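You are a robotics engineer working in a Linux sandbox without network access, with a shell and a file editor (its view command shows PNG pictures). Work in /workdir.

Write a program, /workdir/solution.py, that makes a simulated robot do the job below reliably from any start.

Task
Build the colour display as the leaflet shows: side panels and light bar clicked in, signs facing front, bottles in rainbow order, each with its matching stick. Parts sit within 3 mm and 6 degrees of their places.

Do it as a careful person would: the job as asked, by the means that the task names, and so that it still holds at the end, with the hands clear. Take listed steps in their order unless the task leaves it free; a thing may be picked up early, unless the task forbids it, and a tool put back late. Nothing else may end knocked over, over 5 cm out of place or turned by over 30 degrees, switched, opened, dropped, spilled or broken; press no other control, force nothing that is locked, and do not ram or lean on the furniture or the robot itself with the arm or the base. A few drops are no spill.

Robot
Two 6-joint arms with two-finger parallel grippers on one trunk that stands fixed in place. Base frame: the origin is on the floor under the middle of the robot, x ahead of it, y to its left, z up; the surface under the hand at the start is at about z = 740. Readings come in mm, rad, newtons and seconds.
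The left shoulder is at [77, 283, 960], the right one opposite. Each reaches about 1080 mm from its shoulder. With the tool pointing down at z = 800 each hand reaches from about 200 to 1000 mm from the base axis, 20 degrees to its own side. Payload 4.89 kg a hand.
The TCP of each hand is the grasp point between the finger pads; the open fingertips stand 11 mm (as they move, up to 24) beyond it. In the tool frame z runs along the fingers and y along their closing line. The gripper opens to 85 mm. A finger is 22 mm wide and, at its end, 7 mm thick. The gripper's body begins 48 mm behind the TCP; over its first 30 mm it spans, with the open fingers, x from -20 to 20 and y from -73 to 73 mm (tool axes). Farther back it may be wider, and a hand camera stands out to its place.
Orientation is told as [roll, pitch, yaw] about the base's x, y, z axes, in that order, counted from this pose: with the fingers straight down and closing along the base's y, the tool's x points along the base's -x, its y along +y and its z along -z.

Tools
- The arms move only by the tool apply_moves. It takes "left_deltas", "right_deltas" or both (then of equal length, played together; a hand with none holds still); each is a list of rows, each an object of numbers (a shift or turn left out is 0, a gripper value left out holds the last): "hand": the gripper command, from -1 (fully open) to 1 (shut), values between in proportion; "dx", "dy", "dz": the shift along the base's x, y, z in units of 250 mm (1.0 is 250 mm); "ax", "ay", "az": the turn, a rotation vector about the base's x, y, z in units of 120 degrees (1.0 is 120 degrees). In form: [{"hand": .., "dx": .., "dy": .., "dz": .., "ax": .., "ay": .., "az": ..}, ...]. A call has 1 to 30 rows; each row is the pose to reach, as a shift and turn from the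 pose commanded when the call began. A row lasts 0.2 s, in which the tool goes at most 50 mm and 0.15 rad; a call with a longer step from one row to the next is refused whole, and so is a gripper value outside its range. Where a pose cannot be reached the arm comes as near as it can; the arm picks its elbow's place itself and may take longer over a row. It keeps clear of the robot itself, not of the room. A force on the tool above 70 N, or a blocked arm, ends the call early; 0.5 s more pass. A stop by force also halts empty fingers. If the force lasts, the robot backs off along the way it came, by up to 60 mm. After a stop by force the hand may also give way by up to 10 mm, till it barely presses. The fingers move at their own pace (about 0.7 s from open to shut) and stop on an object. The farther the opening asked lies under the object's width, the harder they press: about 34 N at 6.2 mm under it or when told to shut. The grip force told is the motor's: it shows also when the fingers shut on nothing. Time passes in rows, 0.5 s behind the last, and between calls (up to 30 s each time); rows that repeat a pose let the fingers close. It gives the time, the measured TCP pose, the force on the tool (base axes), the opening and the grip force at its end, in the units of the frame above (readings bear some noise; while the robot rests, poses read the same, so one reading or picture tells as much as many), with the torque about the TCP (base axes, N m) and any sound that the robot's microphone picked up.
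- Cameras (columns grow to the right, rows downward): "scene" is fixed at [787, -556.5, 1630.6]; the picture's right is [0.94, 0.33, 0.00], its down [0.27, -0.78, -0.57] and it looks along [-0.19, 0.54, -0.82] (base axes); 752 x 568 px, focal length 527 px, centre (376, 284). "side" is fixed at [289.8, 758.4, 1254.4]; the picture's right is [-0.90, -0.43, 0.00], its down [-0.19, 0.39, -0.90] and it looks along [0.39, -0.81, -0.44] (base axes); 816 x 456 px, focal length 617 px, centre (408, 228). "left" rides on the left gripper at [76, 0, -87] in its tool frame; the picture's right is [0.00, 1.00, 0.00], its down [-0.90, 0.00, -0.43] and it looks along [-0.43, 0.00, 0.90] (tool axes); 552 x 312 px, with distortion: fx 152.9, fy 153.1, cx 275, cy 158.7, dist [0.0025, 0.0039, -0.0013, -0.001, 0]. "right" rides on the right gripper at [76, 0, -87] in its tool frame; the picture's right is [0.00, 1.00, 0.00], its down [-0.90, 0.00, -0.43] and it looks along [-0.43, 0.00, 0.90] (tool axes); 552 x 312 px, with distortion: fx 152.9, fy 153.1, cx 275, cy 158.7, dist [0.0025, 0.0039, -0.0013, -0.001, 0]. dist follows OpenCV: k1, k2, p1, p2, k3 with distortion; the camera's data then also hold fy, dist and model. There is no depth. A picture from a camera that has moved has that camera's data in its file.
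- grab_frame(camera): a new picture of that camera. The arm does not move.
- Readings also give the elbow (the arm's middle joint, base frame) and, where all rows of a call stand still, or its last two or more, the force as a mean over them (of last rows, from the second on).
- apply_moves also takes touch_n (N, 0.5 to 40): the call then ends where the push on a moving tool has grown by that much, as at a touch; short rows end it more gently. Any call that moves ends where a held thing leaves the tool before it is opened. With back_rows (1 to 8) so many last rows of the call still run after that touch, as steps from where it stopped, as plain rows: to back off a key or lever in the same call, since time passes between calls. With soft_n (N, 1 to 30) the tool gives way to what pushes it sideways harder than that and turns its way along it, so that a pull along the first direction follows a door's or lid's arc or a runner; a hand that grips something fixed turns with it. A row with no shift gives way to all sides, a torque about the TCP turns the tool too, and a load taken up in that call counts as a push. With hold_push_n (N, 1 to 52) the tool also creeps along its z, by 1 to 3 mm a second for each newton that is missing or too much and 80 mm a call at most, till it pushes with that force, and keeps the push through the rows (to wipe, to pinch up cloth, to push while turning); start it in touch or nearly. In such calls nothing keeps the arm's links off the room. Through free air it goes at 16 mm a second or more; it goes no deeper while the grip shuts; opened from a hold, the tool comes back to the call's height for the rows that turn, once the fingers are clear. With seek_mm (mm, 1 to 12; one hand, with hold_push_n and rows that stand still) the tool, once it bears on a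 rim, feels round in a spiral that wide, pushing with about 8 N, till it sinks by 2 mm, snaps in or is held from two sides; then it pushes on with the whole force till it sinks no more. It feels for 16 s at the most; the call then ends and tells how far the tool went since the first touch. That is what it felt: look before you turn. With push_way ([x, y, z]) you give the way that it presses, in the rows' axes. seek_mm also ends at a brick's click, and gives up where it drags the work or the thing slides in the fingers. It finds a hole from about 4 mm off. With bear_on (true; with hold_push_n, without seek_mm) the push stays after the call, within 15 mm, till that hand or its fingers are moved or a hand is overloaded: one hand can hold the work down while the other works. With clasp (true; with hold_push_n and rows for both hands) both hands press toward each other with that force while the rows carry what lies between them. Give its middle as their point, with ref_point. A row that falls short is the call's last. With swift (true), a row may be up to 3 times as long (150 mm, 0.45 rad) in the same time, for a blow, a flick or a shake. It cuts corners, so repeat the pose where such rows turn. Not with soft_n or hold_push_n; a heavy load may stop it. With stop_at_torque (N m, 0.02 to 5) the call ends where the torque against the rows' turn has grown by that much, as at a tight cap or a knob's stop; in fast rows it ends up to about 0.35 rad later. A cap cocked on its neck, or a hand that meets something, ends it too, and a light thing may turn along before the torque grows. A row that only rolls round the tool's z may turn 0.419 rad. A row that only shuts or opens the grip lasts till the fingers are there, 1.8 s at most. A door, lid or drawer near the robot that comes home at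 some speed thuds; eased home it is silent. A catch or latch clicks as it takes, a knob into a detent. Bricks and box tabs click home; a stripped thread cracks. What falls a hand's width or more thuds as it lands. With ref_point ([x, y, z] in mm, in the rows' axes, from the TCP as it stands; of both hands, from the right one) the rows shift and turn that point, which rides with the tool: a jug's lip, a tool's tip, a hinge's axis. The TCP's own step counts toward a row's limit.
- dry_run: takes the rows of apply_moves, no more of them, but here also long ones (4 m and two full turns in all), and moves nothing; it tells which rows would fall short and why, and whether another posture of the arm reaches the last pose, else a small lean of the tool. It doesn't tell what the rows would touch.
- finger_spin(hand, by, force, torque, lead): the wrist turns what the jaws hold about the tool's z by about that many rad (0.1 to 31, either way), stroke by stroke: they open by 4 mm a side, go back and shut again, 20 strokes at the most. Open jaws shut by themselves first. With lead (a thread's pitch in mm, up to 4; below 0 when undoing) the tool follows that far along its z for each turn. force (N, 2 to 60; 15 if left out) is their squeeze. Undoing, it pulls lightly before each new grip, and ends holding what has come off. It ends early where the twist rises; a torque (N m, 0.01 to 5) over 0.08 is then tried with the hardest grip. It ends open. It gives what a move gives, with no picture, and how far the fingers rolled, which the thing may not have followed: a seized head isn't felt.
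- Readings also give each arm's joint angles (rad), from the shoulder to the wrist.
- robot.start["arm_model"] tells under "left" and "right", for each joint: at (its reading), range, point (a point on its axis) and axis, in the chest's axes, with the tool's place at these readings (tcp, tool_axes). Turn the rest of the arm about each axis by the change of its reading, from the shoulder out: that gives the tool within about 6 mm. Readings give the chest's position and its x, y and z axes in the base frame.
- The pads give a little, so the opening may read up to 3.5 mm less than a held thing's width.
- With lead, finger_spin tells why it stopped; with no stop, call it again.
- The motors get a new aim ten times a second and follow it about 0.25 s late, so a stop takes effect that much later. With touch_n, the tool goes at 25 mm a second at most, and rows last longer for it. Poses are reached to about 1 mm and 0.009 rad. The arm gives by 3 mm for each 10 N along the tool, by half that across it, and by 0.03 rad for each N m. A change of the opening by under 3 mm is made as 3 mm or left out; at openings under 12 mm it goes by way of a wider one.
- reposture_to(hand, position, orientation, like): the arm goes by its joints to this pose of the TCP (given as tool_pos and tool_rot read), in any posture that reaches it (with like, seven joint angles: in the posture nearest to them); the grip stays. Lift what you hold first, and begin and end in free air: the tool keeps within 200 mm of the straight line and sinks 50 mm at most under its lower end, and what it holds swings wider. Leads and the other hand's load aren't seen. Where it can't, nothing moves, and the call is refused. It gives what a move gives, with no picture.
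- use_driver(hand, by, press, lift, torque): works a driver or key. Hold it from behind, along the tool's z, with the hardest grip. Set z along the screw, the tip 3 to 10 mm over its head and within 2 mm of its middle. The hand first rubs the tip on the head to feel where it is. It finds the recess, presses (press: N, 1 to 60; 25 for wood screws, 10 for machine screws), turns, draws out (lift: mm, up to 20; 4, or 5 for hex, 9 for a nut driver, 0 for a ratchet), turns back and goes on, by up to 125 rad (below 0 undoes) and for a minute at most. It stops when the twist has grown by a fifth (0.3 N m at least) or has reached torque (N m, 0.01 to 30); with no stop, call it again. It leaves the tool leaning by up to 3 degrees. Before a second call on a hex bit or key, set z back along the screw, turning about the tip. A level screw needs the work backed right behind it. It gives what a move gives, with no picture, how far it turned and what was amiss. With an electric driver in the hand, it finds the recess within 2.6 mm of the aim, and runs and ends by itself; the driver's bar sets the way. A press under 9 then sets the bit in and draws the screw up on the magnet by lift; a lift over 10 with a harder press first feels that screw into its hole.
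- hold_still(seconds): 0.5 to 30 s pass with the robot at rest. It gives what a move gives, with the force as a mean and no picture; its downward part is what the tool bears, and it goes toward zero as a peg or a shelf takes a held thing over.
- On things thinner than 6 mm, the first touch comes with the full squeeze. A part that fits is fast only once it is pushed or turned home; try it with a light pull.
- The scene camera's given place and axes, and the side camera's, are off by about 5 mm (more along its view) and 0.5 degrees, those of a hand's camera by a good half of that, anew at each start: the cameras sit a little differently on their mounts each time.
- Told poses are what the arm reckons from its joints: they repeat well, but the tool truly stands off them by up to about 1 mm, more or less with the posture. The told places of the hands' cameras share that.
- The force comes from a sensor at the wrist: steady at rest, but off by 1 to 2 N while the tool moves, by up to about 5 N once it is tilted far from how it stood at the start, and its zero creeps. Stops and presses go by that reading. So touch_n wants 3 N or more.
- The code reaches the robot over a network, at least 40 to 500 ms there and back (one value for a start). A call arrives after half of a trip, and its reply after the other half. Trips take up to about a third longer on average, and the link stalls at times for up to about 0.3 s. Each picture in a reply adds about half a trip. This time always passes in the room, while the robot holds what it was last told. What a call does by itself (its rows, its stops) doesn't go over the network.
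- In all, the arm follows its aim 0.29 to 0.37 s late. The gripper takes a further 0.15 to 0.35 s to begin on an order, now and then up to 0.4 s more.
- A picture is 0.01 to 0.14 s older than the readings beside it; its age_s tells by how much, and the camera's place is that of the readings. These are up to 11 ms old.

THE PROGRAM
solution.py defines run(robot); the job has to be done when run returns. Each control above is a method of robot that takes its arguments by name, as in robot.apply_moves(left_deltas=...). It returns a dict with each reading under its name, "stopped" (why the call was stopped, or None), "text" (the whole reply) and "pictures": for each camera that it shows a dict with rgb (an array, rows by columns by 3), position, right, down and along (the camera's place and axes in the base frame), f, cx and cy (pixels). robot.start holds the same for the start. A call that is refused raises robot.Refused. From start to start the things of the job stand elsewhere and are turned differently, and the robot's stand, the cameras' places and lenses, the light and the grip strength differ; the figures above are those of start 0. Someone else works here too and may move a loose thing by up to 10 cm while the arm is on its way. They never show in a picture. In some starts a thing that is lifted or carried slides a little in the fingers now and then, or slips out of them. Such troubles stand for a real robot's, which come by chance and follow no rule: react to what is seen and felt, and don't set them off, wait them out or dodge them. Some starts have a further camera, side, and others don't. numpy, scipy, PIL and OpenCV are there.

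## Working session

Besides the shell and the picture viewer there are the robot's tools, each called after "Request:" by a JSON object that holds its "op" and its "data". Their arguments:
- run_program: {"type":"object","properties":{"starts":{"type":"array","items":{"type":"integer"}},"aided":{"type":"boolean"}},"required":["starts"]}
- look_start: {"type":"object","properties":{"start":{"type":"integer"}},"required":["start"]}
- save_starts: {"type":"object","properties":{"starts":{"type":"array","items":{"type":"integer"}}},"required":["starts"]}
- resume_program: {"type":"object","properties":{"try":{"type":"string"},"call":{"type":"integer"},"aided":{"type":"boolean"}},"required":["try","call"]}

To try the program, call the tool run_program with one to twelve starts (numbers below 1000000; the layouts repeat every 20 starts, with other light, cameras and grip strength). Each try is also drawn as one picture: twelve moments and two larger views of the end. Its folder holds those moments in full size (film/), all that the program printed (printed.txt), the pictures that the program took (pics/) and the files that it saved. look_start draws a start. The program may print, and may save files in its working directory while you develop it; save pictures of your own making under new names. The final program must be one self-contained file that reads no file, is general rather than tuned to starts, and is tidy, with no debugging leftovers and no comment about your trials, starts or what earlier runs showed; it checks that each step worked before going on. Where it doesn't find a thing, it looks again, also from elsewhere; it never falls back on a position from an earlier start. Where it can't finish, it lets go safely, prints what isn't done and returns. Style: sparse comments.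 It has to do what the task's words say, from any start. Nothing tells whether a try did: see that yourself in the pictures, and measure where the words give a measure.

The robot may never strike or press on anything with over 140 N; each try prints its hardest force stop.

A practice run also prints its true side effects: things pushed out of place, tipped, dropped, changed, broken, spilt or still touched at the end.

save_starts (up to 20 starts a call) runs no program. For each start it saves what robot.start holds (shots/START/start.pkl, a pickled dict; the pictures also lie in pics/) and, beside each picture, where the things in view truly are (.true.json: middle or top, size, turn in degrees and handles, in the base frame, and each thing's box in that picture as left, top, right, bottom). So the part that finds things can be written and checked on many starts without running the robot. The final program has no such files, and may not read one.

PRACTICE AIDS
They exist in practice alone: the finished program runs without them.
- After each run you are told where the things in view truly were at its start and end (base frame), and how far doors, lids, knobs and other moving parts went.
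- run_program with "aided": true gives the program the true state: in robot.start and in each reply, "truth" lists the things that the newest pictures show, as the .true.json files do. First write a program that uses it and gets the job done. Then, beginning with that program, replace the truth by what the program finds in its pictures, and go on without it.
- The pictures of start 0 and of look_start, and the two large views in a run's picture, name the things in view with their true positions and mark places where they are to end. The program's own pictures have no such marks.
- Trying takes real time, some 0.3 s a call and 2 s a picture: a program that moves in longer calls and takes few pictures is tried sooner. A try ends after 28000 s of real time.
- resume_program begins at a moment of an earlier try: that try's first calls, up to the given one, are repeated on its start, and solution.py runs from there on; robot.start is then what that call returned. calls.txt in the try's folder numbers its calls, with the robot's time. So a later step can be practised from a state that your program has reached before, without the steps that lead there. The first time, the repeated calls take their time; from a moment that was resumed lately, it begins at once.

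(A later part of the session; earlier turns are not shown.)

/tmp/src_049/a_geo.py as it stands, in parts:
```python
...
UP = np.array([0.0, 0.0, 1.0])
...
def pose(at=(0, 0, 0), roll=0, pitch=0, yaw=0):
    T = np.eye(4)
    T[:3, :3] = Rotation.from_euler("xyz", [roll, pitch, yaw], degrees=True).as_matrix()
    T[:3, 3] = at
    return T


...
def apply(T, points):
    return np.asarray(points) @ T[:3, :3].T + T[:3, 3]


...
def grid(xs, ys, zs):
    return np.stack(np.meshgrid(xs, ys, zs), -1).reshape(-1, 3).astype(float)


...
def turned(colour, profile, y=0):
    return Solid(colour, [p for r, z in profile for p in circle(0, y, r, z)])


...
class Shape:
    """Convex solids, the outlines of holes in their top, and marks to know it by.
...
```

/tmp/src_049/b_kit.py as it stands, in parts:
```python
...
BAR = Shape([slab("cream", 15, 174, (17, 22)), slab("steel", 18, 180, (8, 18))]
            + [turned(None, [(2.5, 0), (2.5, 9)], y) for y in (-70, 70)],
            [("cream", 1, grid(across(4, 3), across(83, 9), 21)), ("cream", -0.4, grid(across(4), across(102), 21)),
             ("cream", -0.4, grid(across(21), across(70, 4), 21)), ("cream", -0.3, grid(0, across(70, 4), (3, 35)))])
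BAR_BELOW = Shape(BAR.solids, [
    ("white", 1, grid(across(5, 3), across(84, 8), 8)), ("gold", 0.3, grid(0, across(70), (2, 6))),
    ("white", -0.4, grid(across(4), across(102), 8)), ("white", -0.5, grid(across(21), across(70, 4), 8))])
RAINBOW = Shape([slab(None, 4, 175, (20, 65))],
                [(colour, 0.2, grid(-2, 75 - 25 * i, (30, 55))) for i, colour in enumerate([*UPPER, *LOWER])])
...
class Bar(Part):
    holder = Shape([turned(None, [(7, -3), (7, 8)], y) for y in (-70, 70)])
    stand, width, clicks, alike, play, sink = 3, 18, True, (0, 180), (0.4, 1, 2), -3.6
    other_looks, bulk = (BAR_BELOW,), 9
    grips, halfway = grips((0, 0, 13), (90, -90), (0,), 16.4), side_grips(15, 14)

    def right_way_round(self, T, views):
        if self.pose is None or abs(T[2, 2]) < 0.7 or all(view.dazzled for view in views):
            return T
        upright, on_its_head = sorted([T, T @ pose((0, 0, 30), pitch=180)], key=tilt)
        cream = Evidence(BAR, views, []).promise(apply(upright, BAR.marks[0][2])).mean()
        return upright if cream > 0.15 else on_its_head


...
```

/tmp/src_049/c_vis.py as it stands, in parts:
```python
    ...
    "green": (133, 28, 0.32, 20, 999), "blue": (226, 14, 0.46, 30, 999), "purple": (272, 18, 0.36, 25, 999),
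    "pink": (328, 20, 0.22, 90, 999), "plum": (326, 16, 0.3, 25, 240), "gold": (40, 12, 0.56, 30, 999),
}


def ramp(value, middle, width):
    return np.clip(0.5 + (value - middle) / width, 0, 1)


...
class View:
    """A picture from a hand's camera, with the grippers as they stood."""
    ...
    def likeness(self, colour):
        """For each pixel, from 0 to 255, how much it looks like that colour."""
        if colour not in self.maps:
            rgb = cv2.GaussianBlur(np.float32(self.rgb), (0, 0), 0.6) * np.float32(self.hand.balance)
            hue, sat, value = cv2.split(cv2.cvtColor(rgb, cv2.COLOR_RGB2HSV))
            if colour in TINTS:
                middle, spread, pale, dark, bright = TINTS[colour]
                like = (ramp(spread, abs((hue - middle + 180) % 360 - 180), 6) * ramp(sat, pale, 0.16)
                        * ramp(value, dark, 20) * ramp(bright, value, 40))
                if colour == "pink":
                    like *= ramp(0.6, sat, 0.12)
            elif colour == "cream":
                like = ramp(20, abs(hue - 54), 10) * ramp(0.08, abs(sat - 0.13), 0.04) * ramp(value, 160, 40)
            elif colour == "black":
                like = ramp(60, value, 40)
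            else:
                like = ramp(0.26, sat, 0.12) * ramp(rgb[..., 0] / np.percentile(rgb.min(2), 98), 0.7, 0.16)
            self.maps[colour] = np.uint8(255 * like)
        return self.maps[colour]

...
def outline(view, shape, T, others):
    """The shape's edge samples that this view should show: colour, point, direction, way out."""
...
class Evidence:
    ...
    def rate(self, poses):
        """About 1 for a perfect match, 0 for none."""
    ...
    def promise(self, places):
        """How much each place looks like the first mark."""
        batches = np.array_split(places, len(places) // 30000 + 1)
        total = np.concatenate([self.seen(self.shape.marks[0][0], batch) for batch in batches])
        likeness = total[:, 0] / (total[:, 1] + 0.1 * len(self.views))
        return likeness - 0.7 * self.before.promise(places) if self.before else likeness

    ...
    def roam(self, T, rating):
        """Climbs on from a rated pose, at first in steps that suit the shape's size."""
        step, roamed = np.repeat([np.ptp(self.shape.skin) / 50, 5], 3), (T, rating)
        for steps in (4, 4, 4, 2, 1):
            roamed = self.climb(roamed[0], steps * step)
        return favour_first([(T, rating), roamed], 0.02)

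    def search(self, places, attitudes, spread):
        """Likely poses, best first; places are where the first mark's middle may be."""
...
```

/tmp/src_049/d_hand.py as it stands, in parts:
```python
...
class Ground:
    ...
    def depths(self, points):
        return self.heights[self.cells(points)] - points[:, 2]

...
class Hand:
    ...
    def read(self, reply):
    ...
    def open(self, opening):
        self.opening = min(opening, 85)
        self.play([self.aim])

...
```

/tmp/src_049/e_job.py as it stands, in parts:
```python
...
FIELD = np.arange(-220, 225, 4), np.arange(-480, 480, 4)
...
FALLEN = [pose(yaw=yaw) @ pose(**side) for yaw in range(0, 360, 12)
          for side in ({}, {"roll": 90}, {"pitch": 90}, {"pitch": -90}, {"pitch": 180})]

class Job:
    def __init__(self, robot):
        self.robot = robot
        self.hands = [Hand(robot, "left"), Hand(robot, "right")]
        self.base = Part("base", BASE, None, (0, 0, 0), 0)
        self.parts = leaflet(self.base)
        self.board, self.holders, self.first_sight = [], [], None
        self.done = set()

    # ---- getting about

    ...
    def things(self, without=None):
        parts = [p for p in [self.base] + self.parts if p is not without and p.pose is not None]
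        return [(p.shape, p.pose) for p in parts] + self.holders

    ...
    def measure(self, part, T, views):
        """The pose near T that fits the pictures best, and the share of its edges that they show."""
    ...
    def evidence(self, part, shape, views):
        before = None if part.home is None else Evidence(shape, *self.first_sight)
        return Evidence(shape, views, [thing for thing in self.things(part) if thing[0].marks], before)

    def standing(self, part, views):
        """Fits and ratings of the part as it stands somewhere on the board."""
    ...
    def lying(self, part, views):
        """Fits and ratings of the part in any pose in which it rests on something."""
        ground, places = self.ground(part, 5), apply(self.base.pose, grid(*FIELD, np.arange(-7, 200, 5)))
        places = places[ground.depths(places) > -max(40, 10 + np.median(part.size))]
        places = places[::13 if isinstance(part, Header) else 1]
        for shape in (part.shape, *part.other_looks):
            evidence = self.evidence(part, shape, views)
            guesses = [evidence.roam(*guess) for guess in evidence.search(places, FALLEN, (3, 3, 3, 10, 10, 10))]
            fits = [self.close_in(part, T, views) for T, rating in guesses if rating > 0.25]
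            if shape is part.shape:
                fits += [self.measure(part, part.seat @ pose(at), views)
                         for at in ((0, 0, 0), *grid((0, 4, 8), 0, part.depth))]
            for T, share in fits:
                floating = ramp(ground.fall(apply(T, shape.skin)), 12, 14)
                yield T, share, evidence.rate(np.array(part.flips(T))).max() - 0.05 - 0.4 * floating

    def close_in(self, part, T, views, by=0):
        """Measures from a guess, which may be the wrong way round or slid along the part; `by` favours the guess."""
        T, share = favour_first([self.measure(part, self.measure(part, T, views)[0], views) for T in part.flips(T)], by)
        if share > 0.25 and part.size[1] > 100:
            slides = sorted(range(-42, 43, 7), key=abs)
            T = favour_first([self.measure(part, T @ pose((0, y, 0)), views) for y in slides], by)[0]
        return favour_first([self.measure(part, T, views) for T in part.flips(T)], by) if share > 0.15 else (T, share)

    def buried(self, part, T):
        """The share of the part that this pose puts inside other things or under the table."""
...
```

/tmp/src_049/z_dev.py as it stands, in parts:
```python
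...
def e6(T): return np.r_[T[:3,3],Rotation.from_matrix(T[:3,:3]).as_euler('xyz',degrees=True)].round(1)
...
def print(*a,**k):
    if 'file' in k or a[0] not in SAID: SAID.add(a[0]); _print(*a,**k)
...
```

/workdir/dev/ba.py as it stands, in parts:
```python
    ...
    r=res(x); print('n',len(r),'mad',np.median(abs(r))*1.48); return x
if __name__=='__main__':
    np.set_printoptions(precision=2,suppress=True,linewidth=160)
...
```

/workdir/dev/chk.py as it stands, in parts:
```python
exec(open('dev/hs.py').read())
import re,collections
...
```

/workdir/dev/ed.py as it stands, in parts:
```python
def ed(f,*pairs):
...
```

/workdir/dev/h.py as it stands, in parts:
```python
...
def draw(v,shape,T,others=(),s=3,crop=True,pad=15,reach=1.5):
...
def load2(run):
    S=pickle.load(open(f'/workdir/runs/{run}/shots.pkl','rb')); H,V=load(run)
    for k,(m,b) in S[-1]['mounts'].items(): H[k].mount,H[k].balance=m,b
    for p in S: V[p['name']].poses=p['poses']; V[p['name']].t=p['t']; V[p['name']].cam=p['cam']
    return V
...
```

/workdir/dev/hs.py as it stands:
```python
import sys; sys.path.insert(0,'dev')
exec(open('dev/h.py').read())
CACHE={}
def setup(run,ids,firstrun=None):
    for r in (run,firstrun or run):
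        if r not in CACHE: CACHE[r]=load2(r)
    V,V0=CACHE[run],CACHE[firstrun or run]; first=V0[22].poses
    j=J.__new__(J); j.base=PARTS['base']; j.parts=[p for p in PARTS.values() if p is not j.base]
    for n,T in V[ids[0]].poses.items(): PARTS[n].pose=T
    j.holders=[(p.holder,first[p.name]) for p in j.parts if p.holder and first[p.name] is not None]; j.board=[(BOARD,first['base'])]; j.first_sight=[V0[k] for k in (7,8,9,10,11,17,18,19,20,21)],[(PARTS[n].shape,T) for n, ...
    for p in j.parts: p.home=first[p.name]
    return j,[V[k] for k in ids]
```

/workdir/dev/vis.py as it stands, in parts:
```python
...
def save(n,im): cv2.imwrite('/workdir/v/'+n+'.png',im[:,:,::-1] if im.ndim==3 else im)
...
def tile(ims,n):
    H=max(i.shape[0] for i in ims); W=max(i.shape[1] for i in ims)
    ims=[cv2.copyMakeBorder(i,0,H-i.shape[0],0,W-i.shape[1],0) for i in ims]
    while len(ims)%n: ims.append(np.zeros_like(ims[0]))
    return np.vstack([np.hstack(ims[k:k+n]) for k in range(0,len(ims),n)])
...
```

```bash
cd /workdir; grep -H -E "SPOT light bar" runs/*/log.txt | awk -F'[: ]' '$2>130' | sed -E 's/ +/ /g; s/runs.//; s/.log.txt//' | cut -c1-120; grep -h "GRIP .* light bar" runs/0[345]*/log.txt | awk '{print $6}' | sort -n | uniq -c | tr '\n' ' '
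```

```text
020_start13:387 SPOT light bar True [ 55.6 -93. 37.7 135.2 -89.9 -134.9] 
020_start13:422 SPOT light bar True [ 24.6 -91.5 32.6 -167.2 -71.1 -10.7] 
020_start13:457 SPOT light bar True [ 24.9 -91.8 32.4 169. 68.2 172. ] 
020_start13:494 SPOT light bar True [ 21.9 -92.6 32.2 167.2 72.2 172.2] 
020_start13:529 SPOT light bar True [ 19.9 -94. 39.8 177. 54.5 -175.8] 
020_start13:565 SPOT light bar True [ 16.4 -95.6 35.9 171.1 62.8 179. ] 
020_start13:2748 SPOT light bar True [ 22.3 -95.7 31.3 -166.2 -71.2 -11.4] 
020_start13:2785 SPOT light bar True [ 32.8 -94.1 11.8 -4.4 -4.2 -175.8] 
020_start3:311 SPOT light bar False [40.3 -0.2 35.7 0.1 -0.1 -0.1] 
020_start3:356 SPOT light bar True [ -11.5 -0.1 24.5 -178.8 89.2 -178.9] 
020_start4:392 SPOT light bar True [ 42.3 -278.4 2.9 0.2 -0.9 0.3] 
020_start9:791 SPOT light bar True [ 34.8 -278.5 3.2 -0.1 1. -2.8] 
020_start9:824 SPOT light bar False [ -19.3 -100.2 87.8 -0.1 -0. -1.1] 
020_start9:869 SPOT light bar True [ 14.4 -174.6 25.7 92.6 -87.8 -69.6] 
020_start9:914 SPOT light bar False [ 16.7 -174.3 22.6 145.9 -77.2 -123.4] 
020_start9:958 SPOT light bar True [ 10.9 -178.3 25.9 -92.4 87.8 101.9] 
020_start9:1003 SPOT light bar False [ 11.7 -177.8 27. -165. 77.3 27.7] 
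020_start9:1048 SPOT light bar True [ 13.3 -181.4 26.5 99.3 -88.1 -86.4] 
021_start34:152 SPOT light bar True [ 43.1 -277.8 2.5 0.1 -1.7 0.2] 
022_start35:218 SPOT light bar False [ 6.7 -170.8 98.6 0. -0. 0.2] 
022_start35:262 SPOT light bar True [237.5 -89.1 5.4 -87.5 -89.9 90.1] 
022_start35:307 SPOT light bar False [ 237.3 -84.6 5.4 172.9 -89.7 -169.8] 
022_start35:352 SPOT light bar True [251. -68.3 3. 1. 0.7 1.8] 
022_start35:391 SPOT light bar False [249.8 -69.1 3.5 0.1 -0. 3.7] 
022_start35:436 SPOT light bar True [ 283. -61. 4.1 172. -89.5 -162.4] 
022_start35:476 SPOT light bar False [ 281.3 -60.2 8.1 131. -89.6 -121.2] 
022_start35:518 SPOT light bar True [213.4 153.3 2.5 -0.9 -1. 8.3] 
022_start35:553 SPOT light bar False [215.9 151.4 2.5 -0.9 -1. 8. ] 
022_start35:592 SPOT light bar True [245.6 175.2 -2.9 0.2 -69.2 9.4] 
022_start35:640 SPOT light bar False [244.9 174.9 4.4 -23.1 -89.4 32.7] 
022_start35:679 SPOT light bar True [251.3 174.6 5.7 80.6 89.9 -90.4] 
022_start35:1440 SPOT light bar False [250. 177.5 5. 160.7 89.8 -10. ] 
022_start35:1482 SPOT light bar True [275.4 41.8 5.6 105.8 -89.9 -97.3] 
022_start35:1533 SPOT light bar False [ 275. 41.8 7.4 -171.4 -89.9 179.7] 
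022_start35:1575 SPOT light bar True [241.7 211.3 2.8 0.2 -0.9 8.2] 
022_start35:1609 SPOT light bar False [242.2 211.2 2.7 0.2 -0.9 8.2] 
022_start35:1653 SPOT light bar True [260.5 175.2 5.3 81.1 -89.8 -72.9] 
022_start35:1702 SPOT light bar False [ 260.4 177.8 4.2 173.8 -89.9 -165.7] 
022_start35:1745 SPOT light bar True [ 266.9 177.9 5.5 145.8 -89.9 -138.4] 
022_start35:1793 SPOT light bar False [ 266.7 178.6 5.4 -119.5 -89.7 126.9] 
022_start35:1835 SPOT light bar True [ 288.3 16.8 5.4 163.6 -89.6 -156.4] 
022_start35:1880 SPOT light bar False [ 286.7 15.1 10.5 -138.5 -89.6 145.6] 
022_start35:1919 SPOT light bar True [251.3 212. 2.7 0.6 -1.8 7.3] 
022_start35:1955 SPOT light bar False [251.4 211.5 2.7 0.6 -1.8 7.3] 
022_start35:1998 SPOT light bar True [281. 85. 5. 10.3 -89.8 -3.1] 
022_start35:2073 SPOT light bar False [ 279.7 87.3 10.1 -129. -89.7 136.6] 
022_start35:2115 SPOT light bar True [ 287.1 39.7 6.8 166.3 -87.2 -158.5] 
022_start35:2161 SPOT light bar False [ 287.6 28.7 11.3 -121.3 -89.5 128.3] 
022_start35:2200 SPOT light bar True [252.5 225.8 3. -0. -1.5 7.2] 
022_start35:2232 SPOT light bar False [252.9 225.8 2.9 -0. -1.5 7.2] 
022_start35:2276 SPOT light bar True [ 271.4 177.1 6.3 -127.4 89.7 60. ] 
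022_start35:2324 SPOT light bar False [271.5 178.4 6.6 111.1 89.8 -61.8] 
022_start35:2366 SPOT light bar True [ 286.1 95.6 6.8 -171.6 88.2 14.8] 
022_start35:2415 SPOT light bar False [285.5 93.7 11. 164.9 78.2 -8.9] 
022_start35:2458 SPOT light bar True [ 287.8 87.6 6.6 169.2 -88.6 -162.8] 
022_start35:2506 SPOT light bar False [ 287.2 86.6 10.7 -110.3 -89.7 116.6] 
022_start35:2548 SPOT light bar True [281.7 144.4 85.8 89.9 -0. -70.9] 
022_start35:2584 SPOT light bar False [282.1 139.8 91.1 89.6 -0.4 -81.3] 
022_start35:2625 SPOT light bar True [ 278.9 179.6 6. -154.3 -89.9 160.6] 
032_start35:867 SPOT light bar False [ 16.9 -83.3 25.7 -0.1 0.1 -0.1] 
032_start35:941 SPOT light bar True [-70.6 -64.3 28.3 167.2 -88.9 13.7] 
032_start35:1011 SPOT light bar False [ -47.7 -72.1 24.4 77.8 89.8 -102.1] 
032_start35:1082 SPOT light bar True [-89.9 -1. -7. 0.2 -73.1 -0.2] 
032_start35:1160 SPOT light bar True [ 115.3 -110.2 69.1 -120.2 60.7 94.7] 
033_start35:224 SPOT light bar True [ 43.5 -277.6 2.8 0.3 0.6 0.5] 
033_start35:273 SPOT light bar False [ -6.9 -130.4 36.3 -0.1 -0.7 0.2] 
033_start35:347 SPOT light bar True [ -2.3 -141.4 37. -178.2 0.6 -163. ] 
033_start35:452 SPOT light bar False [ -4.3 -142.8 35.6 -179.1 -5. -163.3] 
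033_start35:526 SPOT light bar True [ -7.6 -141.7 36.7 -178.2 0.5 -163.4] 
034_start35:224 SPOT light bar False [ 1.7 -153.4 62.9 -0.2 -0.4 0.2] 
034_start35:298 SPOT light bar True [ 205.7 -59.7 7.9 -40.1 -89.8 -136.2] 
034_start35:373 SPOT light bar False [206.3 -59.1 4.5 -0.2 81.8 3. ] 
034_start35:453 SPOT light bar True [ 228.7 -55.8 17.3 -179.6 1.2 -176.6] 
034_start35:532 SPOT light bar False [ 221.8 -16. 16.7 -180. -12.7 3.6] 
034_start35:613 SPOT light bar True [230.6 -60.6 17. 179.8 -0.8 3.7] 
051_start160:230 SPOT light bar False [ -7. -129.5 26.1 0. -0. 0. ] 
051_start160:314 SPOT light bar True [ -17.9 -124.9 24.2 63.5 -89.5 120.8] 
051_start161:370 SPOT light bar True [-25. -82.3 8.7 -1. 6.9 -0.8] 
051_start163:235 SPOT light bar True [-39.8 -94. 8.4 -0.7 0.2 -11.3] 
051_start164:398 SPOT light bar True [ 46.3 -277.3 3.3 -0.1 -1.2 0.3] 
051_start165:236 SPOT light bar True [ 40.2 -273.5 11.9 -0.1 0.1 -176.4] 
051_start167:237 SPOT light bar True [ 42.9 -277.4 2.9 -0.1 -0.6 -0.4] 
051_start167:307 SPOT light bar True [-32.6 -16.2 14.9 0.3 9.2 179.5] 
051_start167:461 SPOT light bar False [-35.6 -22.4 23.6 -1. -0.3 -0.9] 
051_start167:543 SPOT light bar False [-35.6 -22.4 23.6 -1. -0.3 -0.9] 
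051_start167:581 SPOT light bar False [-35.6 -22.3 23.6 -1. -0.3 -0.9] 
051_start167:664 SPOT light bar False [-35.6 -22.3 23.6 -1. -0.3 -0.9] 
051_start167:702 SPOT light bar False [-35.8 -22.5 23.7 -1. -0.3 -0.9] 
051_start167:789 SPOT light bar False [-35.8 -22.5 23.7 -1. -0.3 -0.9] 
051_start167:827 SPOT light bar False [-35.6 -22.3 23.6 -1. -0.3 -0.9] 
051_start167:912 SPOT light bar False [-35.6 -22.3 23.6 -1. -0.3 -0.9] 
      1 14.9       1 15.6       2 16.0       1 16.1       1 17.8      12 17.9      22 18.0       2 18.1       1 18.2       1 18.5 
```

```bash
cd /workdir; cat > dev/bar1.py <<'F'
exec(open('dev/hs.py').read())
CASES=[('020_start13',387),('020_start3',311),('020_start9',869),('022_start35',218),('032_start35',867),('032_start35',1011),('033_start35',273),('034_start35',224),('051_start160',230),('051_start161',370),('051_start163',235),('051_start165',236),('051_start167',307),('051_start167',461)]
if __name__=='__main__':
  ims=[]
  for run,t in CASES:
    try: V=load2(run)
    except Exception as e: print(run,repr(e)); continue
    ids=[k for k,v in V.items() if t-24<v.t<=t+1]; print(run,t,ids)
    k=ids[-1]; im=V[k].rgb[::-1,::-1].copy(); cv2.putText(im,'%s %d'%(run,k),(2,14),0,.5,(255,255,0)); ims.append(im)
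  save('a',tile(ims,3))
F
python3 dev/bar1.py
```

```text
020_start13 FileNotFoundError(2, 'No such file or directory')
020_start3 FileNotFoundError(2, 'No such file or directory')
020_start9 FileNotFoundError(2, 'No such file or directory')
022_start35 218 [31, 32, 33, 34]
032_start35 867 [97, 98, 99]
032_start35 1011 [120, 121, 122]
033_start35 273 [7, 8, 9]
034_start35 224 [1, 2, 3, 4]
051_start160 230 [32, 33, 34, 35]
051_start161 370 [48, 49, 50, 51]
051_start163 235 [32, 33, 34, 35]
051_start165 236 [32, 33, 34, 35]
051_start167 307 [38, 39, 40, 41]
051_start167 461 [57, 58, 59, 60]
```

View /workdir/v/a.png

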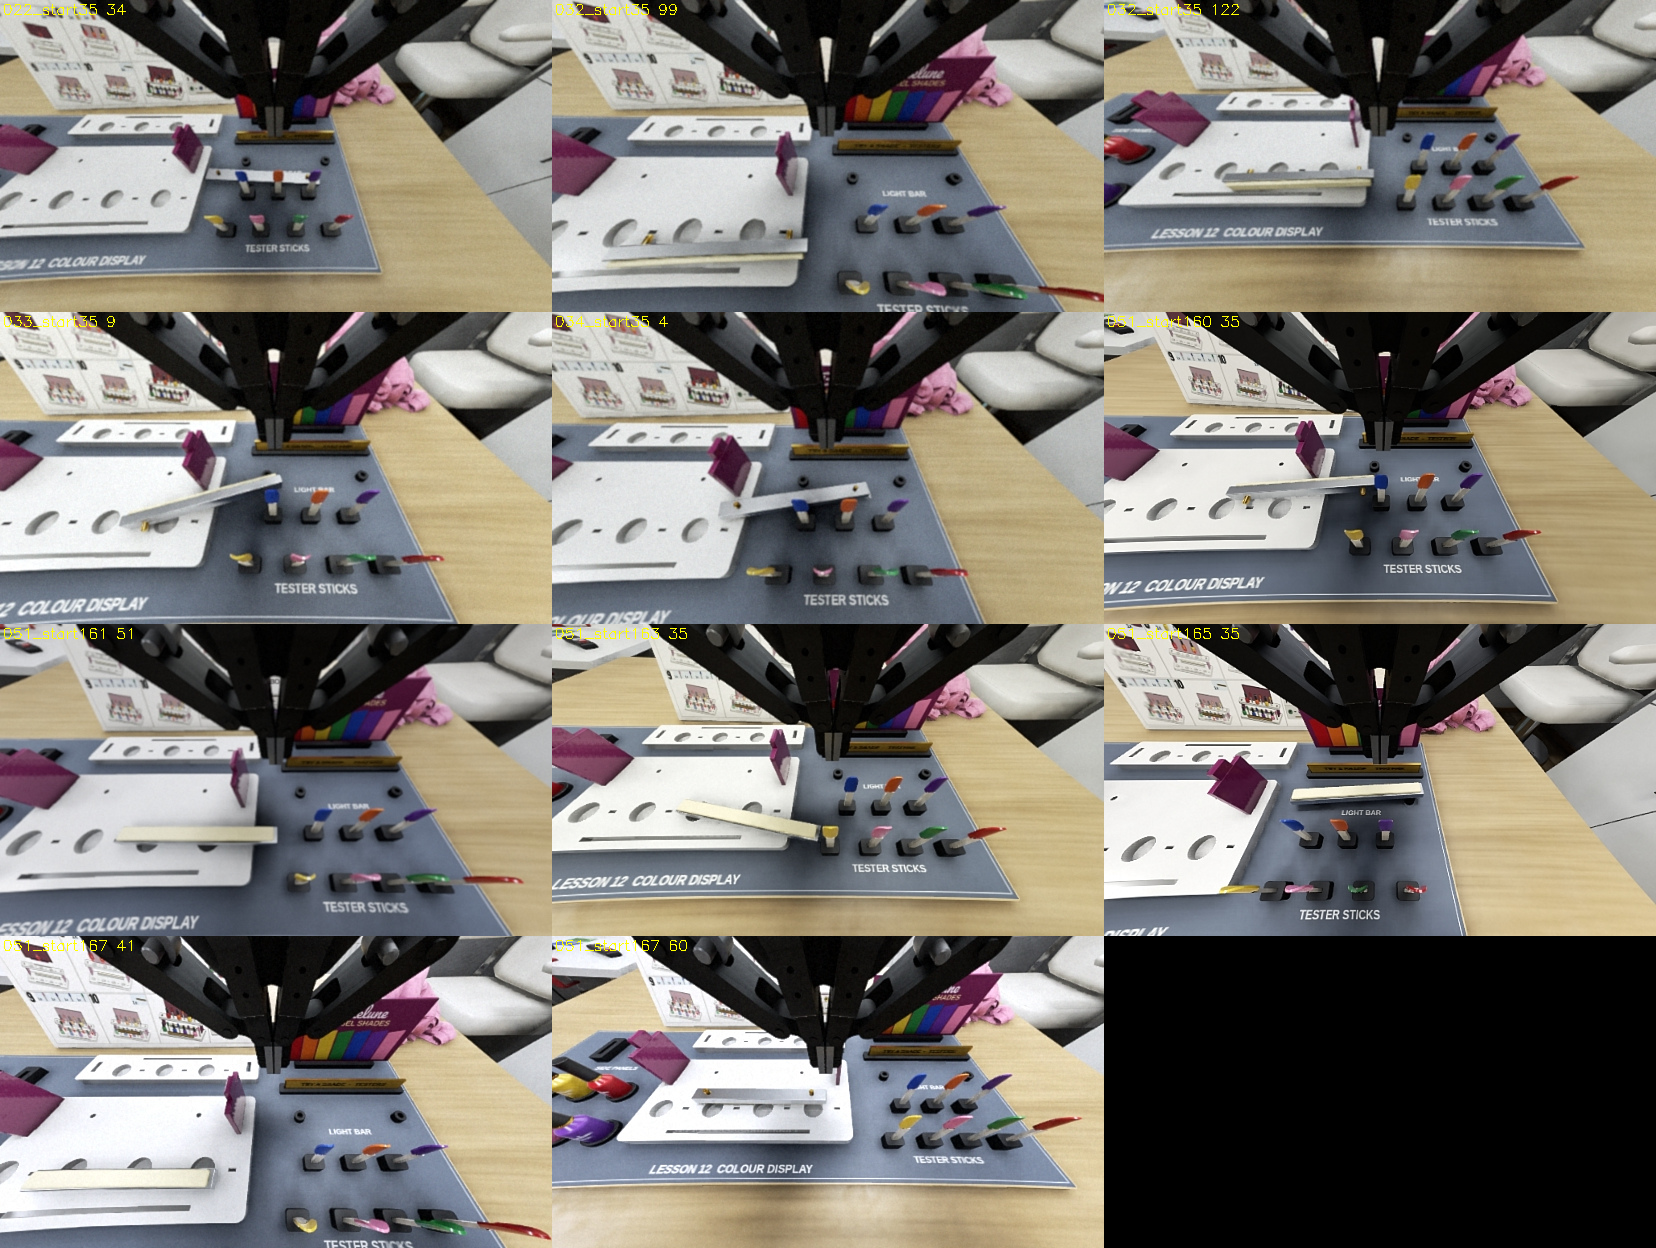

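```bash
cd /workdir; cat > dev/bar2.py <<'F'
exec(open('dev/hs.py').read())
CASES=[('022_start35',31,None),('032_start35',96,None),('032_start35',119,None),('033_start35',6,'032_start35'),('034_start35',1,'032_start35'),('051_start160',32,None),('051_start167',57,None),('051_start161',48,None),('051_start163',32,None),('051_start165',32,None),('051_start167',38,None)]
F
cat > /tmp/t.py <<'F'
exec(open('dev/bar2.py').read())
PEGS=Shape(BAR.solids,[("gold",1,grid(0,y,(2,4,6))) for y in (-70,70)]+[("gold",-1,grid(0,(-80,-60,0,60,80),4))])
ATT=[pose(roll=r,yaw=y)@pose(pitch=180) for y in range(0,360,2) for r in (-6,0,6)]
for run,k,f in CASES[:7]:
    j,vs=setup(run,range(k,k+4),f); part=PARTS['light bar']; t=time.time()
    ground, places = j.ground(part, 5), apply(j.base.pose, grid(*FIELD, np.arange(-7, 200, 5)))
    places = places[ground.depths(places) > -40]
    ev=j.evidence(part,PEGS,vs); pr=ev.promise(places); o=np.argsort(-pr)
    print(run,k,(pr>.4).sum(),(pr>.2).sum(),pr[o[[0,10,50,200]]])
    for T,r in ev.search(places,ATT,(2,2,2,2,10,1)): print('   ',e6(inv(j.base.pose)@T).round(),round(r,2))
    print(time.time()-t)
F
python3 /tmp/t.py
```

```text
022_start35 31 34 114 [0.55 0.46 0.35 0.1 ]
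    [-248. -132.   26. -174.   10. -137.] 0.33
    [-250. -203.   29. -174.   18.  -84.] 0.33
    [-195. -129.   46.  173.    7. -169.] 0.33
    [-225. -250.   28. -173.   -0.  -40.] 0.33
2.686349391937256
032_start35 96 41 142 [0.58 0.5  0.36 0.12]
    [ -84. -185.   55.  174.   10.  -50.] 0.54
    [ -31.  -65.   28.  180.   -1. -178.] 0.44
    [ -30.  -62.   19.  175.   -5. -177.] 0.42
    [-203. -265.   29. -170.   14.  -32.] 0.34
2.629279851913452
032_start35 119 3 64 [0.49 0.31 0.21 0.12]
    [ -74.   68.    4. -175.   15. -142.] 0.24
    [-133. -247.   34.  174.  -15.  -82.] 0.23
    [-113. -192.   34.  174.   -4. -134.] 0.2
    [-106. -295.   37.  172.   -3.  -37.] 0.2
2.66178297996521
033_start35 6 4 149 [0.56 0.38 0.3  0.14]
    [ -13. -145.   27.  180.    4. -163.] 0.42
    [ -11. -148.   28. -175.    3.   17.] 0.35
    [ -14. -141.   27.  174.    4.   17.] 0.35
    [-212. -174.   48.  174.   -0. -121.] 0.32
2.617110252380371
034_start35 1 30 148 [0.53 0.45 0.35 0.14]
    [   9. -212.   33.  174.    9. -169.] 0.38
    [-202. -270.   32. -170.  -18.  -34.] 0.31
    [-232. -225.   33. -171.    5.  -78.] 0.3
    [-194. -262.   19. -174.   13.   -0.] 0.3
2.668519973754883
051_start160 32 3 79 [0.49 0.31 0.24 0.12]
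    [ -16. -125.   27. -180.   -4.    4.] 0.53
    [ -15. -125.   27.  180.   -6. -176.] 0.52
    [-90. -47.  27. 180.  27. -98.] 0.4
    [-245.  -11.   -2. -173.   -2.  -60.] 0.31
2.7099664211273193
051_start167 57 19 150 [0.81 0.54 0.31 0.17]
    [-13. -21.  40. 180.  11. 179.] 0.81
    [ -13.  -21.   40. -180.  -10.   -1.] 0.81
    [  35. -143.   39.  179.    6. -137.] 0.79
    [  42. -151.   14.  179.    2. -134.] 0.55
2.7024617195129395
```

```bash
cd /workdir; cat > /tmp/t.py <<'F'
exec(open('dev/bar2.py').read())
_l=View.likeness
def likeness(s,c):
    if c=='brass' and c not in s.maps:
        rgb = cv2.GaussianBlur(np.float32(s.rgb), (0, 0), 0.6) * np.float32(s.hand.balance)
        hue, sat, value = cv2.split(cv2.cvtColor(rgb, cv2.COLOR_RGB2HSV))
        warm=sat*ramp(14,abs(hue-38),6)
        s.maps[c]=np.uint8(255*ramp(ndimage.white_tophat(warm,11),0.3,0.2))
    return _l(s,c)
View.likeness=likeness
PEGS=Shape(BAR.solids,[("brass",1,grid(0,y,(2,4,6))) for y in (-70,70)]+[("brass",-1,grid(0,(-80,-60,0,60,80),4))])
ATT=[pose(roll=r,yaw=y)@pose(pitch=180) for y in range(0,360,2) for r in (-6,0,6)]
ims=[]
for run,k,f in CASES[:7]:
    j,vs=setup(run,range(k,k+4),f); part=PARTS['light bar']; t=time.time()
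    ground, places = j.ground(part, 5), apply(j.base.pose, grid(*FIELD, np.arange(-7, 200, 5)))
    places = places[ground.depths(places) > -40]
    ev=j.evidence(part,PEGS,vs); pr=ev.promise(places); o=np.argsort(-pr)
    print(run,k,(pr>.4).sum(),(pr>.2).sum(),pr[o[[0,10,50,200]]])
    for T,r in ev.search(places,ATT,(2,2,2,2,10,1)): print('   ',e6(inv(j.base.pose)@T).round(),round(r,2))
    print(time.time()-t); ims+=[vs[3].rgb[::-1,::-1],np.dstack([vs[3].likeness('brass')[::-1,::-1]]*3)]
save('a',tile(ims[:12],4))
F
python3 /tmp/t.py
```

```text
022_start35 31 58 1231 [0.71 0.63 0.41 0.29]
    [ 145. -353.   18. -174.    3. -142.] 0.72
    [ 146. -353.   15.  173.   -5.   38.] 0.71
    [  59. -224.   15.  173.   12. -141.] 0.61
    [ 146. -356.   18.  179.  -10.   41.] 0.54
2.7815284729003906
032_start35 96 134 768 [0.82 0.64 0.48 0.35]
    [-32. -65.  29. 179.  -9.   2.] 0.9
    [ -31.  -66.   29. -180.    7. -178.] 0.9
    [-29. -65.  22. 173.  -8.   0.] 0.71
    [ -35.  -65.   38. -174.  -11.    3.] 0.69
2.729163646697998
032_start35 119 16 1341 [0.61 0.43 0.36 0.32]
    [ -31.  -66.   30. -180.  -16.    2.] 0.52
    [ -36. -183.  -10. -174.    2.  156.] 0.43
    [ -36. -310.    6.  173.    4.   23.] 0.41
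    [  -9. -215.   -2.  180.    7.   11.] 0.38
2.523590564727783
033_start35 6 75 636 [0.86 0.62 0.43 0.31]
    [ -13. -144.   28. -179.    8. -163.] 0.91
    [ -12. -144.   28.  179.   -1.   17.] 0.91
    [ -13. -147.   30. -177.    0.   18.] 0.76
    [ -35. -266.   35.  174.    1.  -40.] 0.53
2.558147430419922
034_start35 1 46 673 [0.8  0.55 0.39 0.28]
    [   9. -212.   34.  174.    5. -169.] 0.78
    [   9. -212.   34. -174.   -3.   11.] 0.78
    [  60. -119.   50.  173.   -5.  112.] 0.53
    [ -84. -237.  104. -174.    0. -113.] 0.49
2.6684131622314453
051_start160 32 308 1394 [0.89 0.69 0.5  0.42]
    [ -14. -125.   29.  179.    9.    4.] 0.94
    [ -14. -125.   28.  180.   -6. -176.] 0.94
    [ -88.  -41.   40.  171.    9. -104.] 0.79
    [  14. -167.  107. -173.  -15.  -60.] 0.65
2.7966160774230957
051_start167 57 113 1413 [0.9  0.71 0.49 0.34]
    [-14. -22.  39. 180. -13.  -0.] 0.93
    [ -13.  -22.   39. -180.    6.  180.] 0.93
    [  36. -143.   35.  177.    6. -136.] 0.89
    [ 56.  59.  48. 173.  13.  97.] 0.66
2.7921500205993652
```

```bash
cd /workdir; sed -i '/^ims=\[\]/,$d' /tmp/t.py; cp /tmp/t.py /tmp/t0.py; cat >> /tmp/t.py <<'F'
ims=[]
for run,k,f in CASES[1:7]:
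    j,vs=setup(run,range(k,k+4),f); part=PARTS['light bar']; t=time.time()
    ground, places = j.ground(part, 5), apply(j.base.pose, grid(*FIELD, np.arange(-7, 200, 5)))
    places = places[ground.depths(places) > -40]
    ev=j.evidence(part,PEGS,vs)
    T,r=ev.search(places,ATT,(2,2,2,2,10,1))[0]; print(run,k)
    F=[]
    for p in (0,90,180,270):
        G=T@pose((0,0,4),pitch=p)@pose((0,0,-4)); G,s=j.measure(part,j.measure(part,G,vs)[0],vs); F.append((G,s))
        R=inv(j.base.pose)@G; print('   ',p,R[:3,3].round(),R[:3,2],round(s,2),ev.rate(G[None]),round(j.buried(part,G),2))
    G=max(F,key=lambda f:f[1])[0]
    ims+=[cv2.resize(draw(v,BAR,G,j.things(part),s=3),(400,200)) for v in vs if len(list(outline(v,BAR,G,j.things(part))))][:4]
save('a',tile(ims,4))
F
python3 /tmp/t.py
```

```text
032_start35 96
    0 [-26. -63.  29.] [ 0.  0. -1.] 0.19 [0.01] 0.62
    90 [-38. -57.  20.] [ 1.    0.02 -0.  ] 0.19 [0.02] 0.21
    180 [-38. -65.  24.] [0.01 0.01 1.  ] 0.38 [0.] 0.0
    270 [-24. -66.  25.] [-1.   -0.03 -0.07] 0.46 [0.49] 0.0
032_start35 119
    0 [-25. -63.  25.] [ 0.    0.01 -1.  ] 0.28 [0.01] 0.71
    90 [-41. -58.  40.] [ 1.   -0.01 -0.  ] 0.21 [-0.01] 0.0
    180 [-38. -64.  22.] [-0.   -0.01  1.  ] 0.4 [0.] 0.0
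    270 [-29. -65.  24.] [-1.   -0.03  0.  ] 0.65 [0.26] 0.0
033_start35 6
    0 [  -7. -144.   19.] [-0.  0. -1.] 0.38 [0.1] 0.45
    90 [ -10. -140.   25.] [-0.95 -0.3  -0.  ] 0.28 [0.06] 0.0
    180 [ -17. -141.   35.] [0.01 0.01 1.  ] 0.33 [0.07] 0.0
    270 [ -15. -145.   22.] [0.95 0.3  0.1 ] 0.61 [0.75] 0.03
034_start35 1
    0 [   8. -213.   36.] [ 0.16  0.13 -0.98] 0.64 [0.68] 0.0
    90 [  13. -209.   21.] [-0.97 -0.25 -0.  ] 0.15 [0.14] 0.03
    180 [  10. -209.   10.] [ 0.   -0.02  1.  ] 0.38 [0.12] 0.01
    270 [   7. -216.   37.] [0.97 0.25 0.  ] 0.17 [0.05] 0.0
051_start160 32
    0 [  -8. -123.   23.] [ 0.13  0.01 -0.99] 0.51 [0.27] 0.43
    90 [ -17. -125.   24.] [1.   0.08 0.01] 0.64 [0.89] 0.0
    180 [  -7. -123.   18.] [0.   0.02 1.  ] 0.49 [0.18] 0.0
    270 [  -9. -125.   20.] [-1.   -0.08  0.  ] 0.31 [0.69] 0.14
051_start167 57
    0 [-13. -21.  39.] [ 0.  0. -1.] 0.78 [0.93] 0.0
    90 [-14. -28.  42.] [ 1.   -0.01  0.01] 0.29 [0.03] 0.0
    180 [-13. -21.  12.] [-0.  0.  1.] 0.73 [-0.] 0.01
    270 [ -7. -22.  38.] [-1.    0.01  0.  ] 0.37 [0.61] 0.0
```

View /workdir/v/a.png

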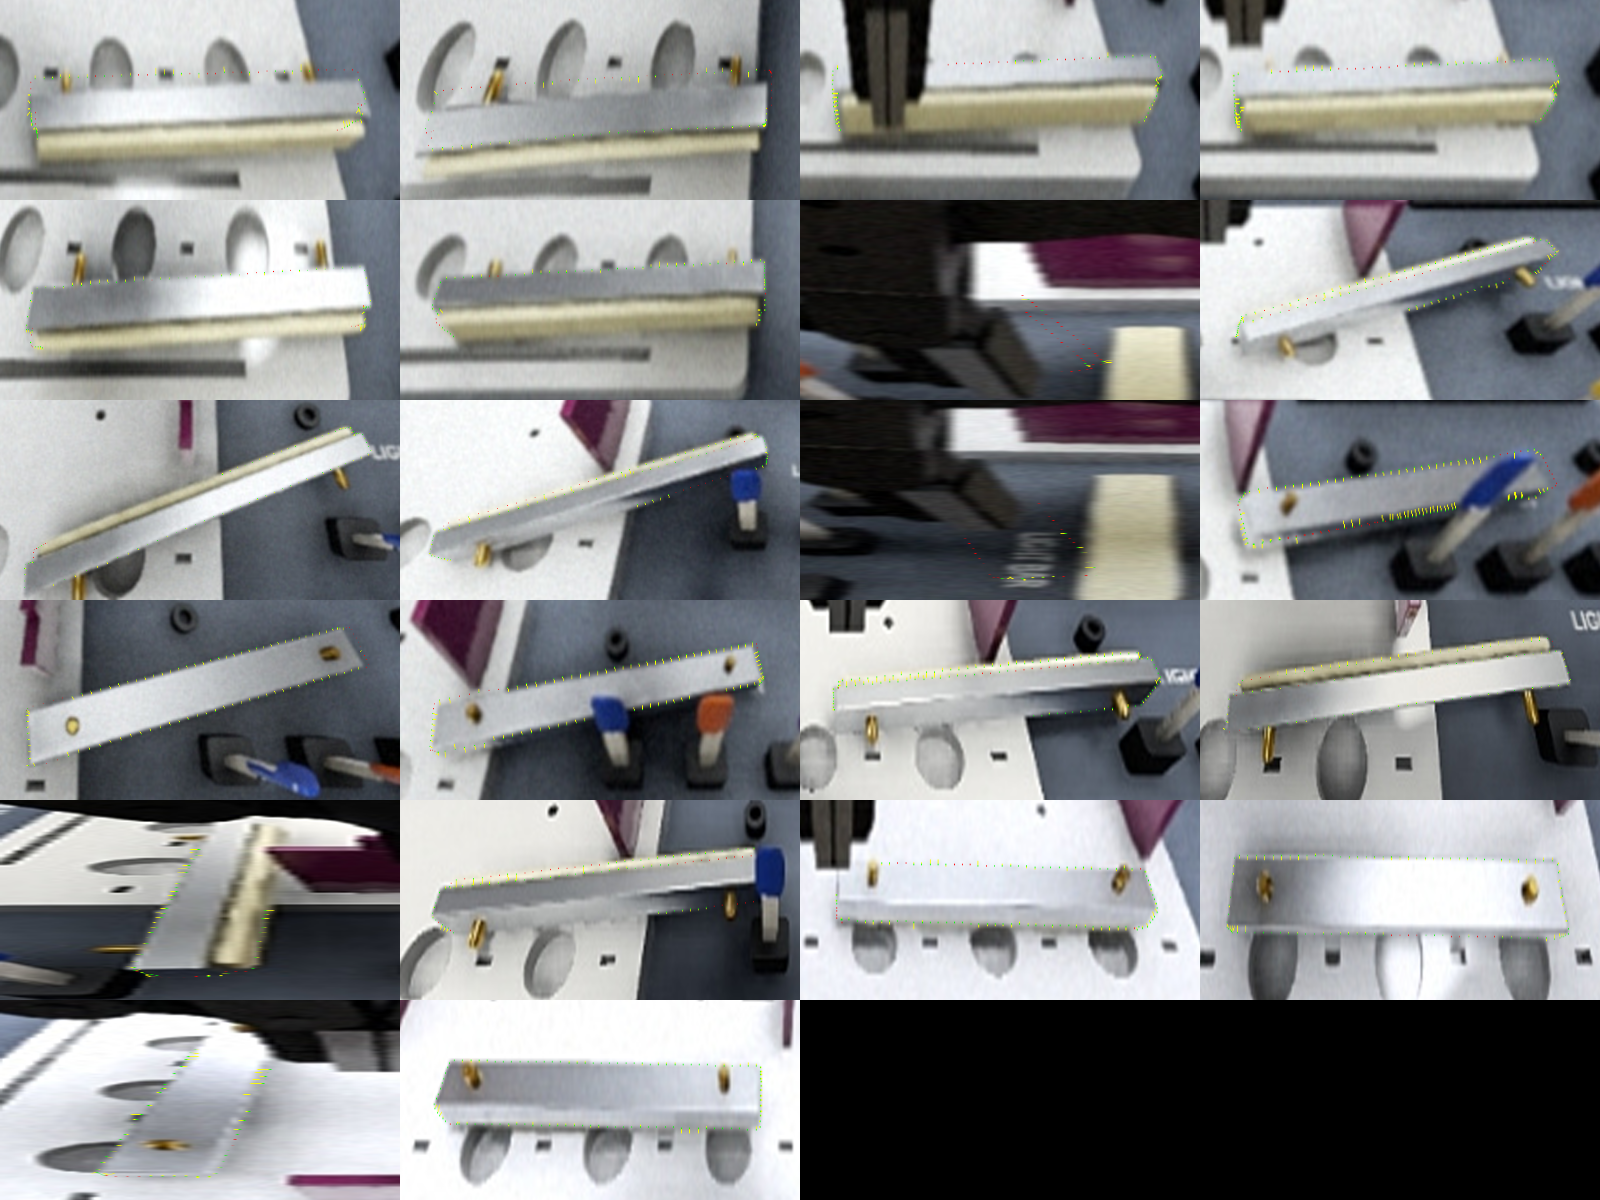

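```bash
cd /workdir; cat > /tmp/e.py <<'F'
import sys; sys.path.insert(0,'dev')
from ed import ed
ed('b_kit.py','[turned(None, [(2.5, 0), (2.5, 9)], y) for y in (-70, 70)],','[turned("brass", [(2.5, 0), (2.5, 9)], y) for y in (-70, 70)],',
'RAINBOW = Shape(','''BAR_PEGS = Shape(BAR.solids, [("brass", 1, grid(0, y, (2, 4, 6))) for y in (-70, 70)]
                 + [("brass", -1, grid(0, (-80, -60, 0, 60, 80), 4))])
RAINBOW = Shape(''',
'other_looks, bulk = (BAR_BELOW,), 9','other_looks, bulk = (BAR_BELOW, BAR_PEGS), 9')
ed('c_vis.py','''"gold": (40, 12, 0.56, 30, 999),
''','''"gold": (40, 12, 0.56, 30, 999),
    "brass": (38, 14, 0, 0, 999),
''','''                    like *= ramp(0.6, sat, 0.12)
''','''                    like *= ramp(0.6, sat, 0.12)
                if colour == "brass":
                    like = ramp(ndimage.white_tophat(like * sat, 11), 0.3, 0.2)
''')
ed('e_job.py','''            guesses = [evidence.roam(*guess) for guess in evidence.search(places, FALLEN, (3, 3, 3, 10, 10, 10))]
            fits = [self.close_in(part, T, views) for T, rating in guesses if rating > 0.25]
''','''            if shape is BAR_PEGS:
                fits = [self.measure(part, T @ pose(4 * UP, pitch=pitch) @ pose(-4 * UP), views)
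                        for T, _ in evidence.search(places, LEVEL, (2, 2, 2, 2, 0, 1)) for pitch in (-90, 90, 180)]
            else:
                guesses = [evidence.roam(*guess) for guess in evidence.search(places, FALLEN, (3, 3, 3, 10, 10, 10))]
                fits = [self.close_in(part, T, views) for T, rating in guesses if rating > 0.25]
''','''

class Job:''','''LEVEL = [pose(roll=roll, yaw=yaw) for yaw in range(0, 360, 2) for roll in (-6, 0, 6)]


class Job:''')
F
python3 /tmp/e.py; cat > /tmp/t.py <<'F'
exec(open('dev/bar2.py').read())
from multiprocessing import Pool
def one(c):
    run,k,f=c
    j,vs=setup(run,range(k,k+4),f); part=PARTS['light bar']; t=time.time(); out=[(run,k)]
    F=[*j.standing(part,vs),*j.lying(part,vs)]
    E=[j.evidence(part,s,vs) for s in (BAR,BAR_BELOW,BAR_PEGS)]
    for T,s,r in sorted(F,key=lambda f:-f[1]-f[2])[:4]:
        R=inv(j.base.pose)@T; out.append(('   ',apply(R,(0,0,15)).round(),R[:3,2],'%.2f %.2f'%(s,r),np.array([e.rate(T[None])[0] for e in E]),round(j.buried(part,T),2)))
    return out
with Pool(4) as p:
    for o in p.map(one,CASES):
        for l in o: print(*l)
F
nproc; time OMP_NUM_THREADS=1 python3 /tmp/t.py
```

```text
2
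022_start35 31
    [  11. -235.   17.] [0.21 0.02 0.98] 0.58 0.40 [ 0.01  0.45 -0.01] 0.0
    [  12. -220.   16.] [ 0.25 -0.    0.97] 0.54 0.42 [-0.    0.47  0.  ] 0.02
    [  23. -174.   -3.] [-0.65 -0.08  0.76] 0.63 0.29 [-0.01  0.1   0.  ] 0.58
    [ 198. -118.   18.] [ 0. -0.  1.] 0.32 0.31 [0.17 0.   0.  ] 0.0
032_start35 96
    [-44. -65.  25.] [-1.   -0.03 -0.  ] 0.60 0.59 [0.62 0.29 0.64] 0.0
    [-44. -65.  25.] [-1.   -0.03 -0.  ] 0.60 0.59 [0.62 0.29 0.64] 0.0
    [-40. -66.  15.] [-1.   -0.   -0.08] 0.62 0.48 [0.42 0.2  0.53] 0.41
    [-46. -66.  33.] [-1.   -0.03  0.01] 0.55 0.46 [0.58 0.04 0.21] 0.0
032_start35 119
    [ 109. -152.   65.] [-0.75 -0.43 -0.51] 0.87 0.44 [0.36 0.01 0.  ] 0.0
    [-44. -65.  25.] [-1.   -0.04  0.01] 0.58 0.34 [0.31 0.43 0.25] 0.0
    [-43. -65.  24.] [-1.   -0.02 -0.01] 0.49 0.30 [0.34 0.42 0.35] 0.02
    [-43. -67.  17.] [0.03 0.   1.  ] 0.33 0.39 [0.34 0.21 0.08] 0.27
033_start35 6
    [ 158. -176.   65.] [-0.52 -0.16 -0.84] 0.80 0.62 [0.57 0.11 0.  ] 0.0
    [  -2. -141.   25.] [0.96 0.3  0.01] 0.56 0.85 [0.24 0.09 0.9 ] 0.0
    [  -2. -141.   25.] [0.96 0.3  0.01] 0.56 0.85 [0.24 0.09 0.9 ] 0.0
    [  -2. -141.   25.] [0.95 0.3  0.01] 0.56 0.84 [0.24 0.09 0.89] 0.0
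034_start35 1
    [  11. -211.   18.] [ 0.11  0.13 -0.99] 0.57 0.72 [-0.06  0.44  0.77] 0.0
    [  11. -211.   18.] [ 0.11  0.13 -0.99] 0.57 0.72 [-0.06  0.44  0.77] 0.0
    [ 174. -181.   36.] [-0.19 -0.98 -0.02] 0.54 0.35 [ 0.   -0.04  0.  ] 0.06
    [   2. -175.   29.] [-0.16 -0.14  0.98] 0.50 0.22 [-0.01  0.33  0.  ] 0.0
051_start160 32
    [  -3. -124.   25.] [1.   0.08 0.01] 0.64 0.84 [0.26 0.09 0.89] 0.0
    [  -3. -124.   25.] [1.   0.08 0.  ] 0.62 0.84 [0.27 0.08 0.89] 0.0
    [ -12. -125.   14.] [ 0.16  0.02 -0.99] 0.37 0.86 [0.   0.11 0.91] 0.42
    [ -12. -125.   14.] [ 0.16  0.02 -0.99] 0.37 0.86 [0.   0.11 0.91] 0.38
051_start167 57
    [-13. -22.  24.] [-0.  0. -1.] 0.79 0.88 [-0.    0.16  0.93] 0.0
    [-13. -22.  24.] [-0.  0. -1.] 0.78 0.88 [-0.    0.16  0.93] 0.0
    [  35. -142.   23.] [-0.01  0.01 -1.  ] 0.35 0.64 [0.   0.15 0.69] 0.02
    [  27. -149.   32.] [-0.71 -0.7  -0.  ] 0.24 0.60 [-0.    0.06  0.65] 0.01
051_start161 48
    [-23. -82.  24.] [0.   0.01 1.  ] 0.56 0.69 [0.72 0.43 0.  ] 0.01
    [-23. -82.  24.] [0.   0.01 1.  ] 0.56 0.69 [0.72 0.43 0.  ] 0.01
    [-22. -83.  18.] [0.   0.01 1.  ] 0.48 0.68 [0.61 0.29 0.  ] 0.22
    [-22. -37.  18.] [0.   0.01 1.  ] 0.34 0.42 [0.32 0.   0.  ] 0.28
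051_start163 32
    [-40. -94.  22.] [-0.06  0.02  1.  ] 0.69 0.72 [0.75 0.4  0.  ] 0.02
    [-40. -93.  24.] [0. 0. 1.] 0.64 0.74 [0.79 0.44 0.  ] 0.01
    [-40. -93.  24.] [0. 0. 1.] 0.64 0.74 [0.79 0.44 0.  ] 0.01
    [-40. -94.  29.] [-0.08  0.02  1.  ] 0.54 0.65 [0.64 0.49 0.  ] 0.0
051_start165 32
    [  40. -273.   27.] [-0. -0.  1.] 0.74 0.70 [0.73 0.49 0.  ] 0.0
    [  40. -273.   27.] [-0. -0.  1.] 0.74 0.70 [0.73 0.49 0.  ] 0.0
    [  40. -273.   27.] [-0. -0.  1.] 0.74 0.70 [0.73 0.49 0.  ] 0.0
    [  40. -273.   27.] [-0. -0.  1.] 0.74 0.70 [0.73 0.49 0.  ] 0.0
051_start167 38
    [-34. -21.  24.] [-0.01 -0.01  1.  ] 0.66 0.63 [0.68 0.   0.  ] 0.02
    [-35. -21.  18.] [ 0. -0.  1.] 0.51 0.68 [0.65 0.   0.  ] 0.28
    [-36. -19.  32.] [-0.99  0.01  0.11] 0.49 0.45 [0.34 0.   0.  ] 0.0
    [234. -28.  11.] [ 0.03 -0.09 -1.  ] 0.47 0.42 [ 0.01 -0.03  0.47] 0.0
real	3m11.920s
user	6m12.132s
sys	0m1.702s
```

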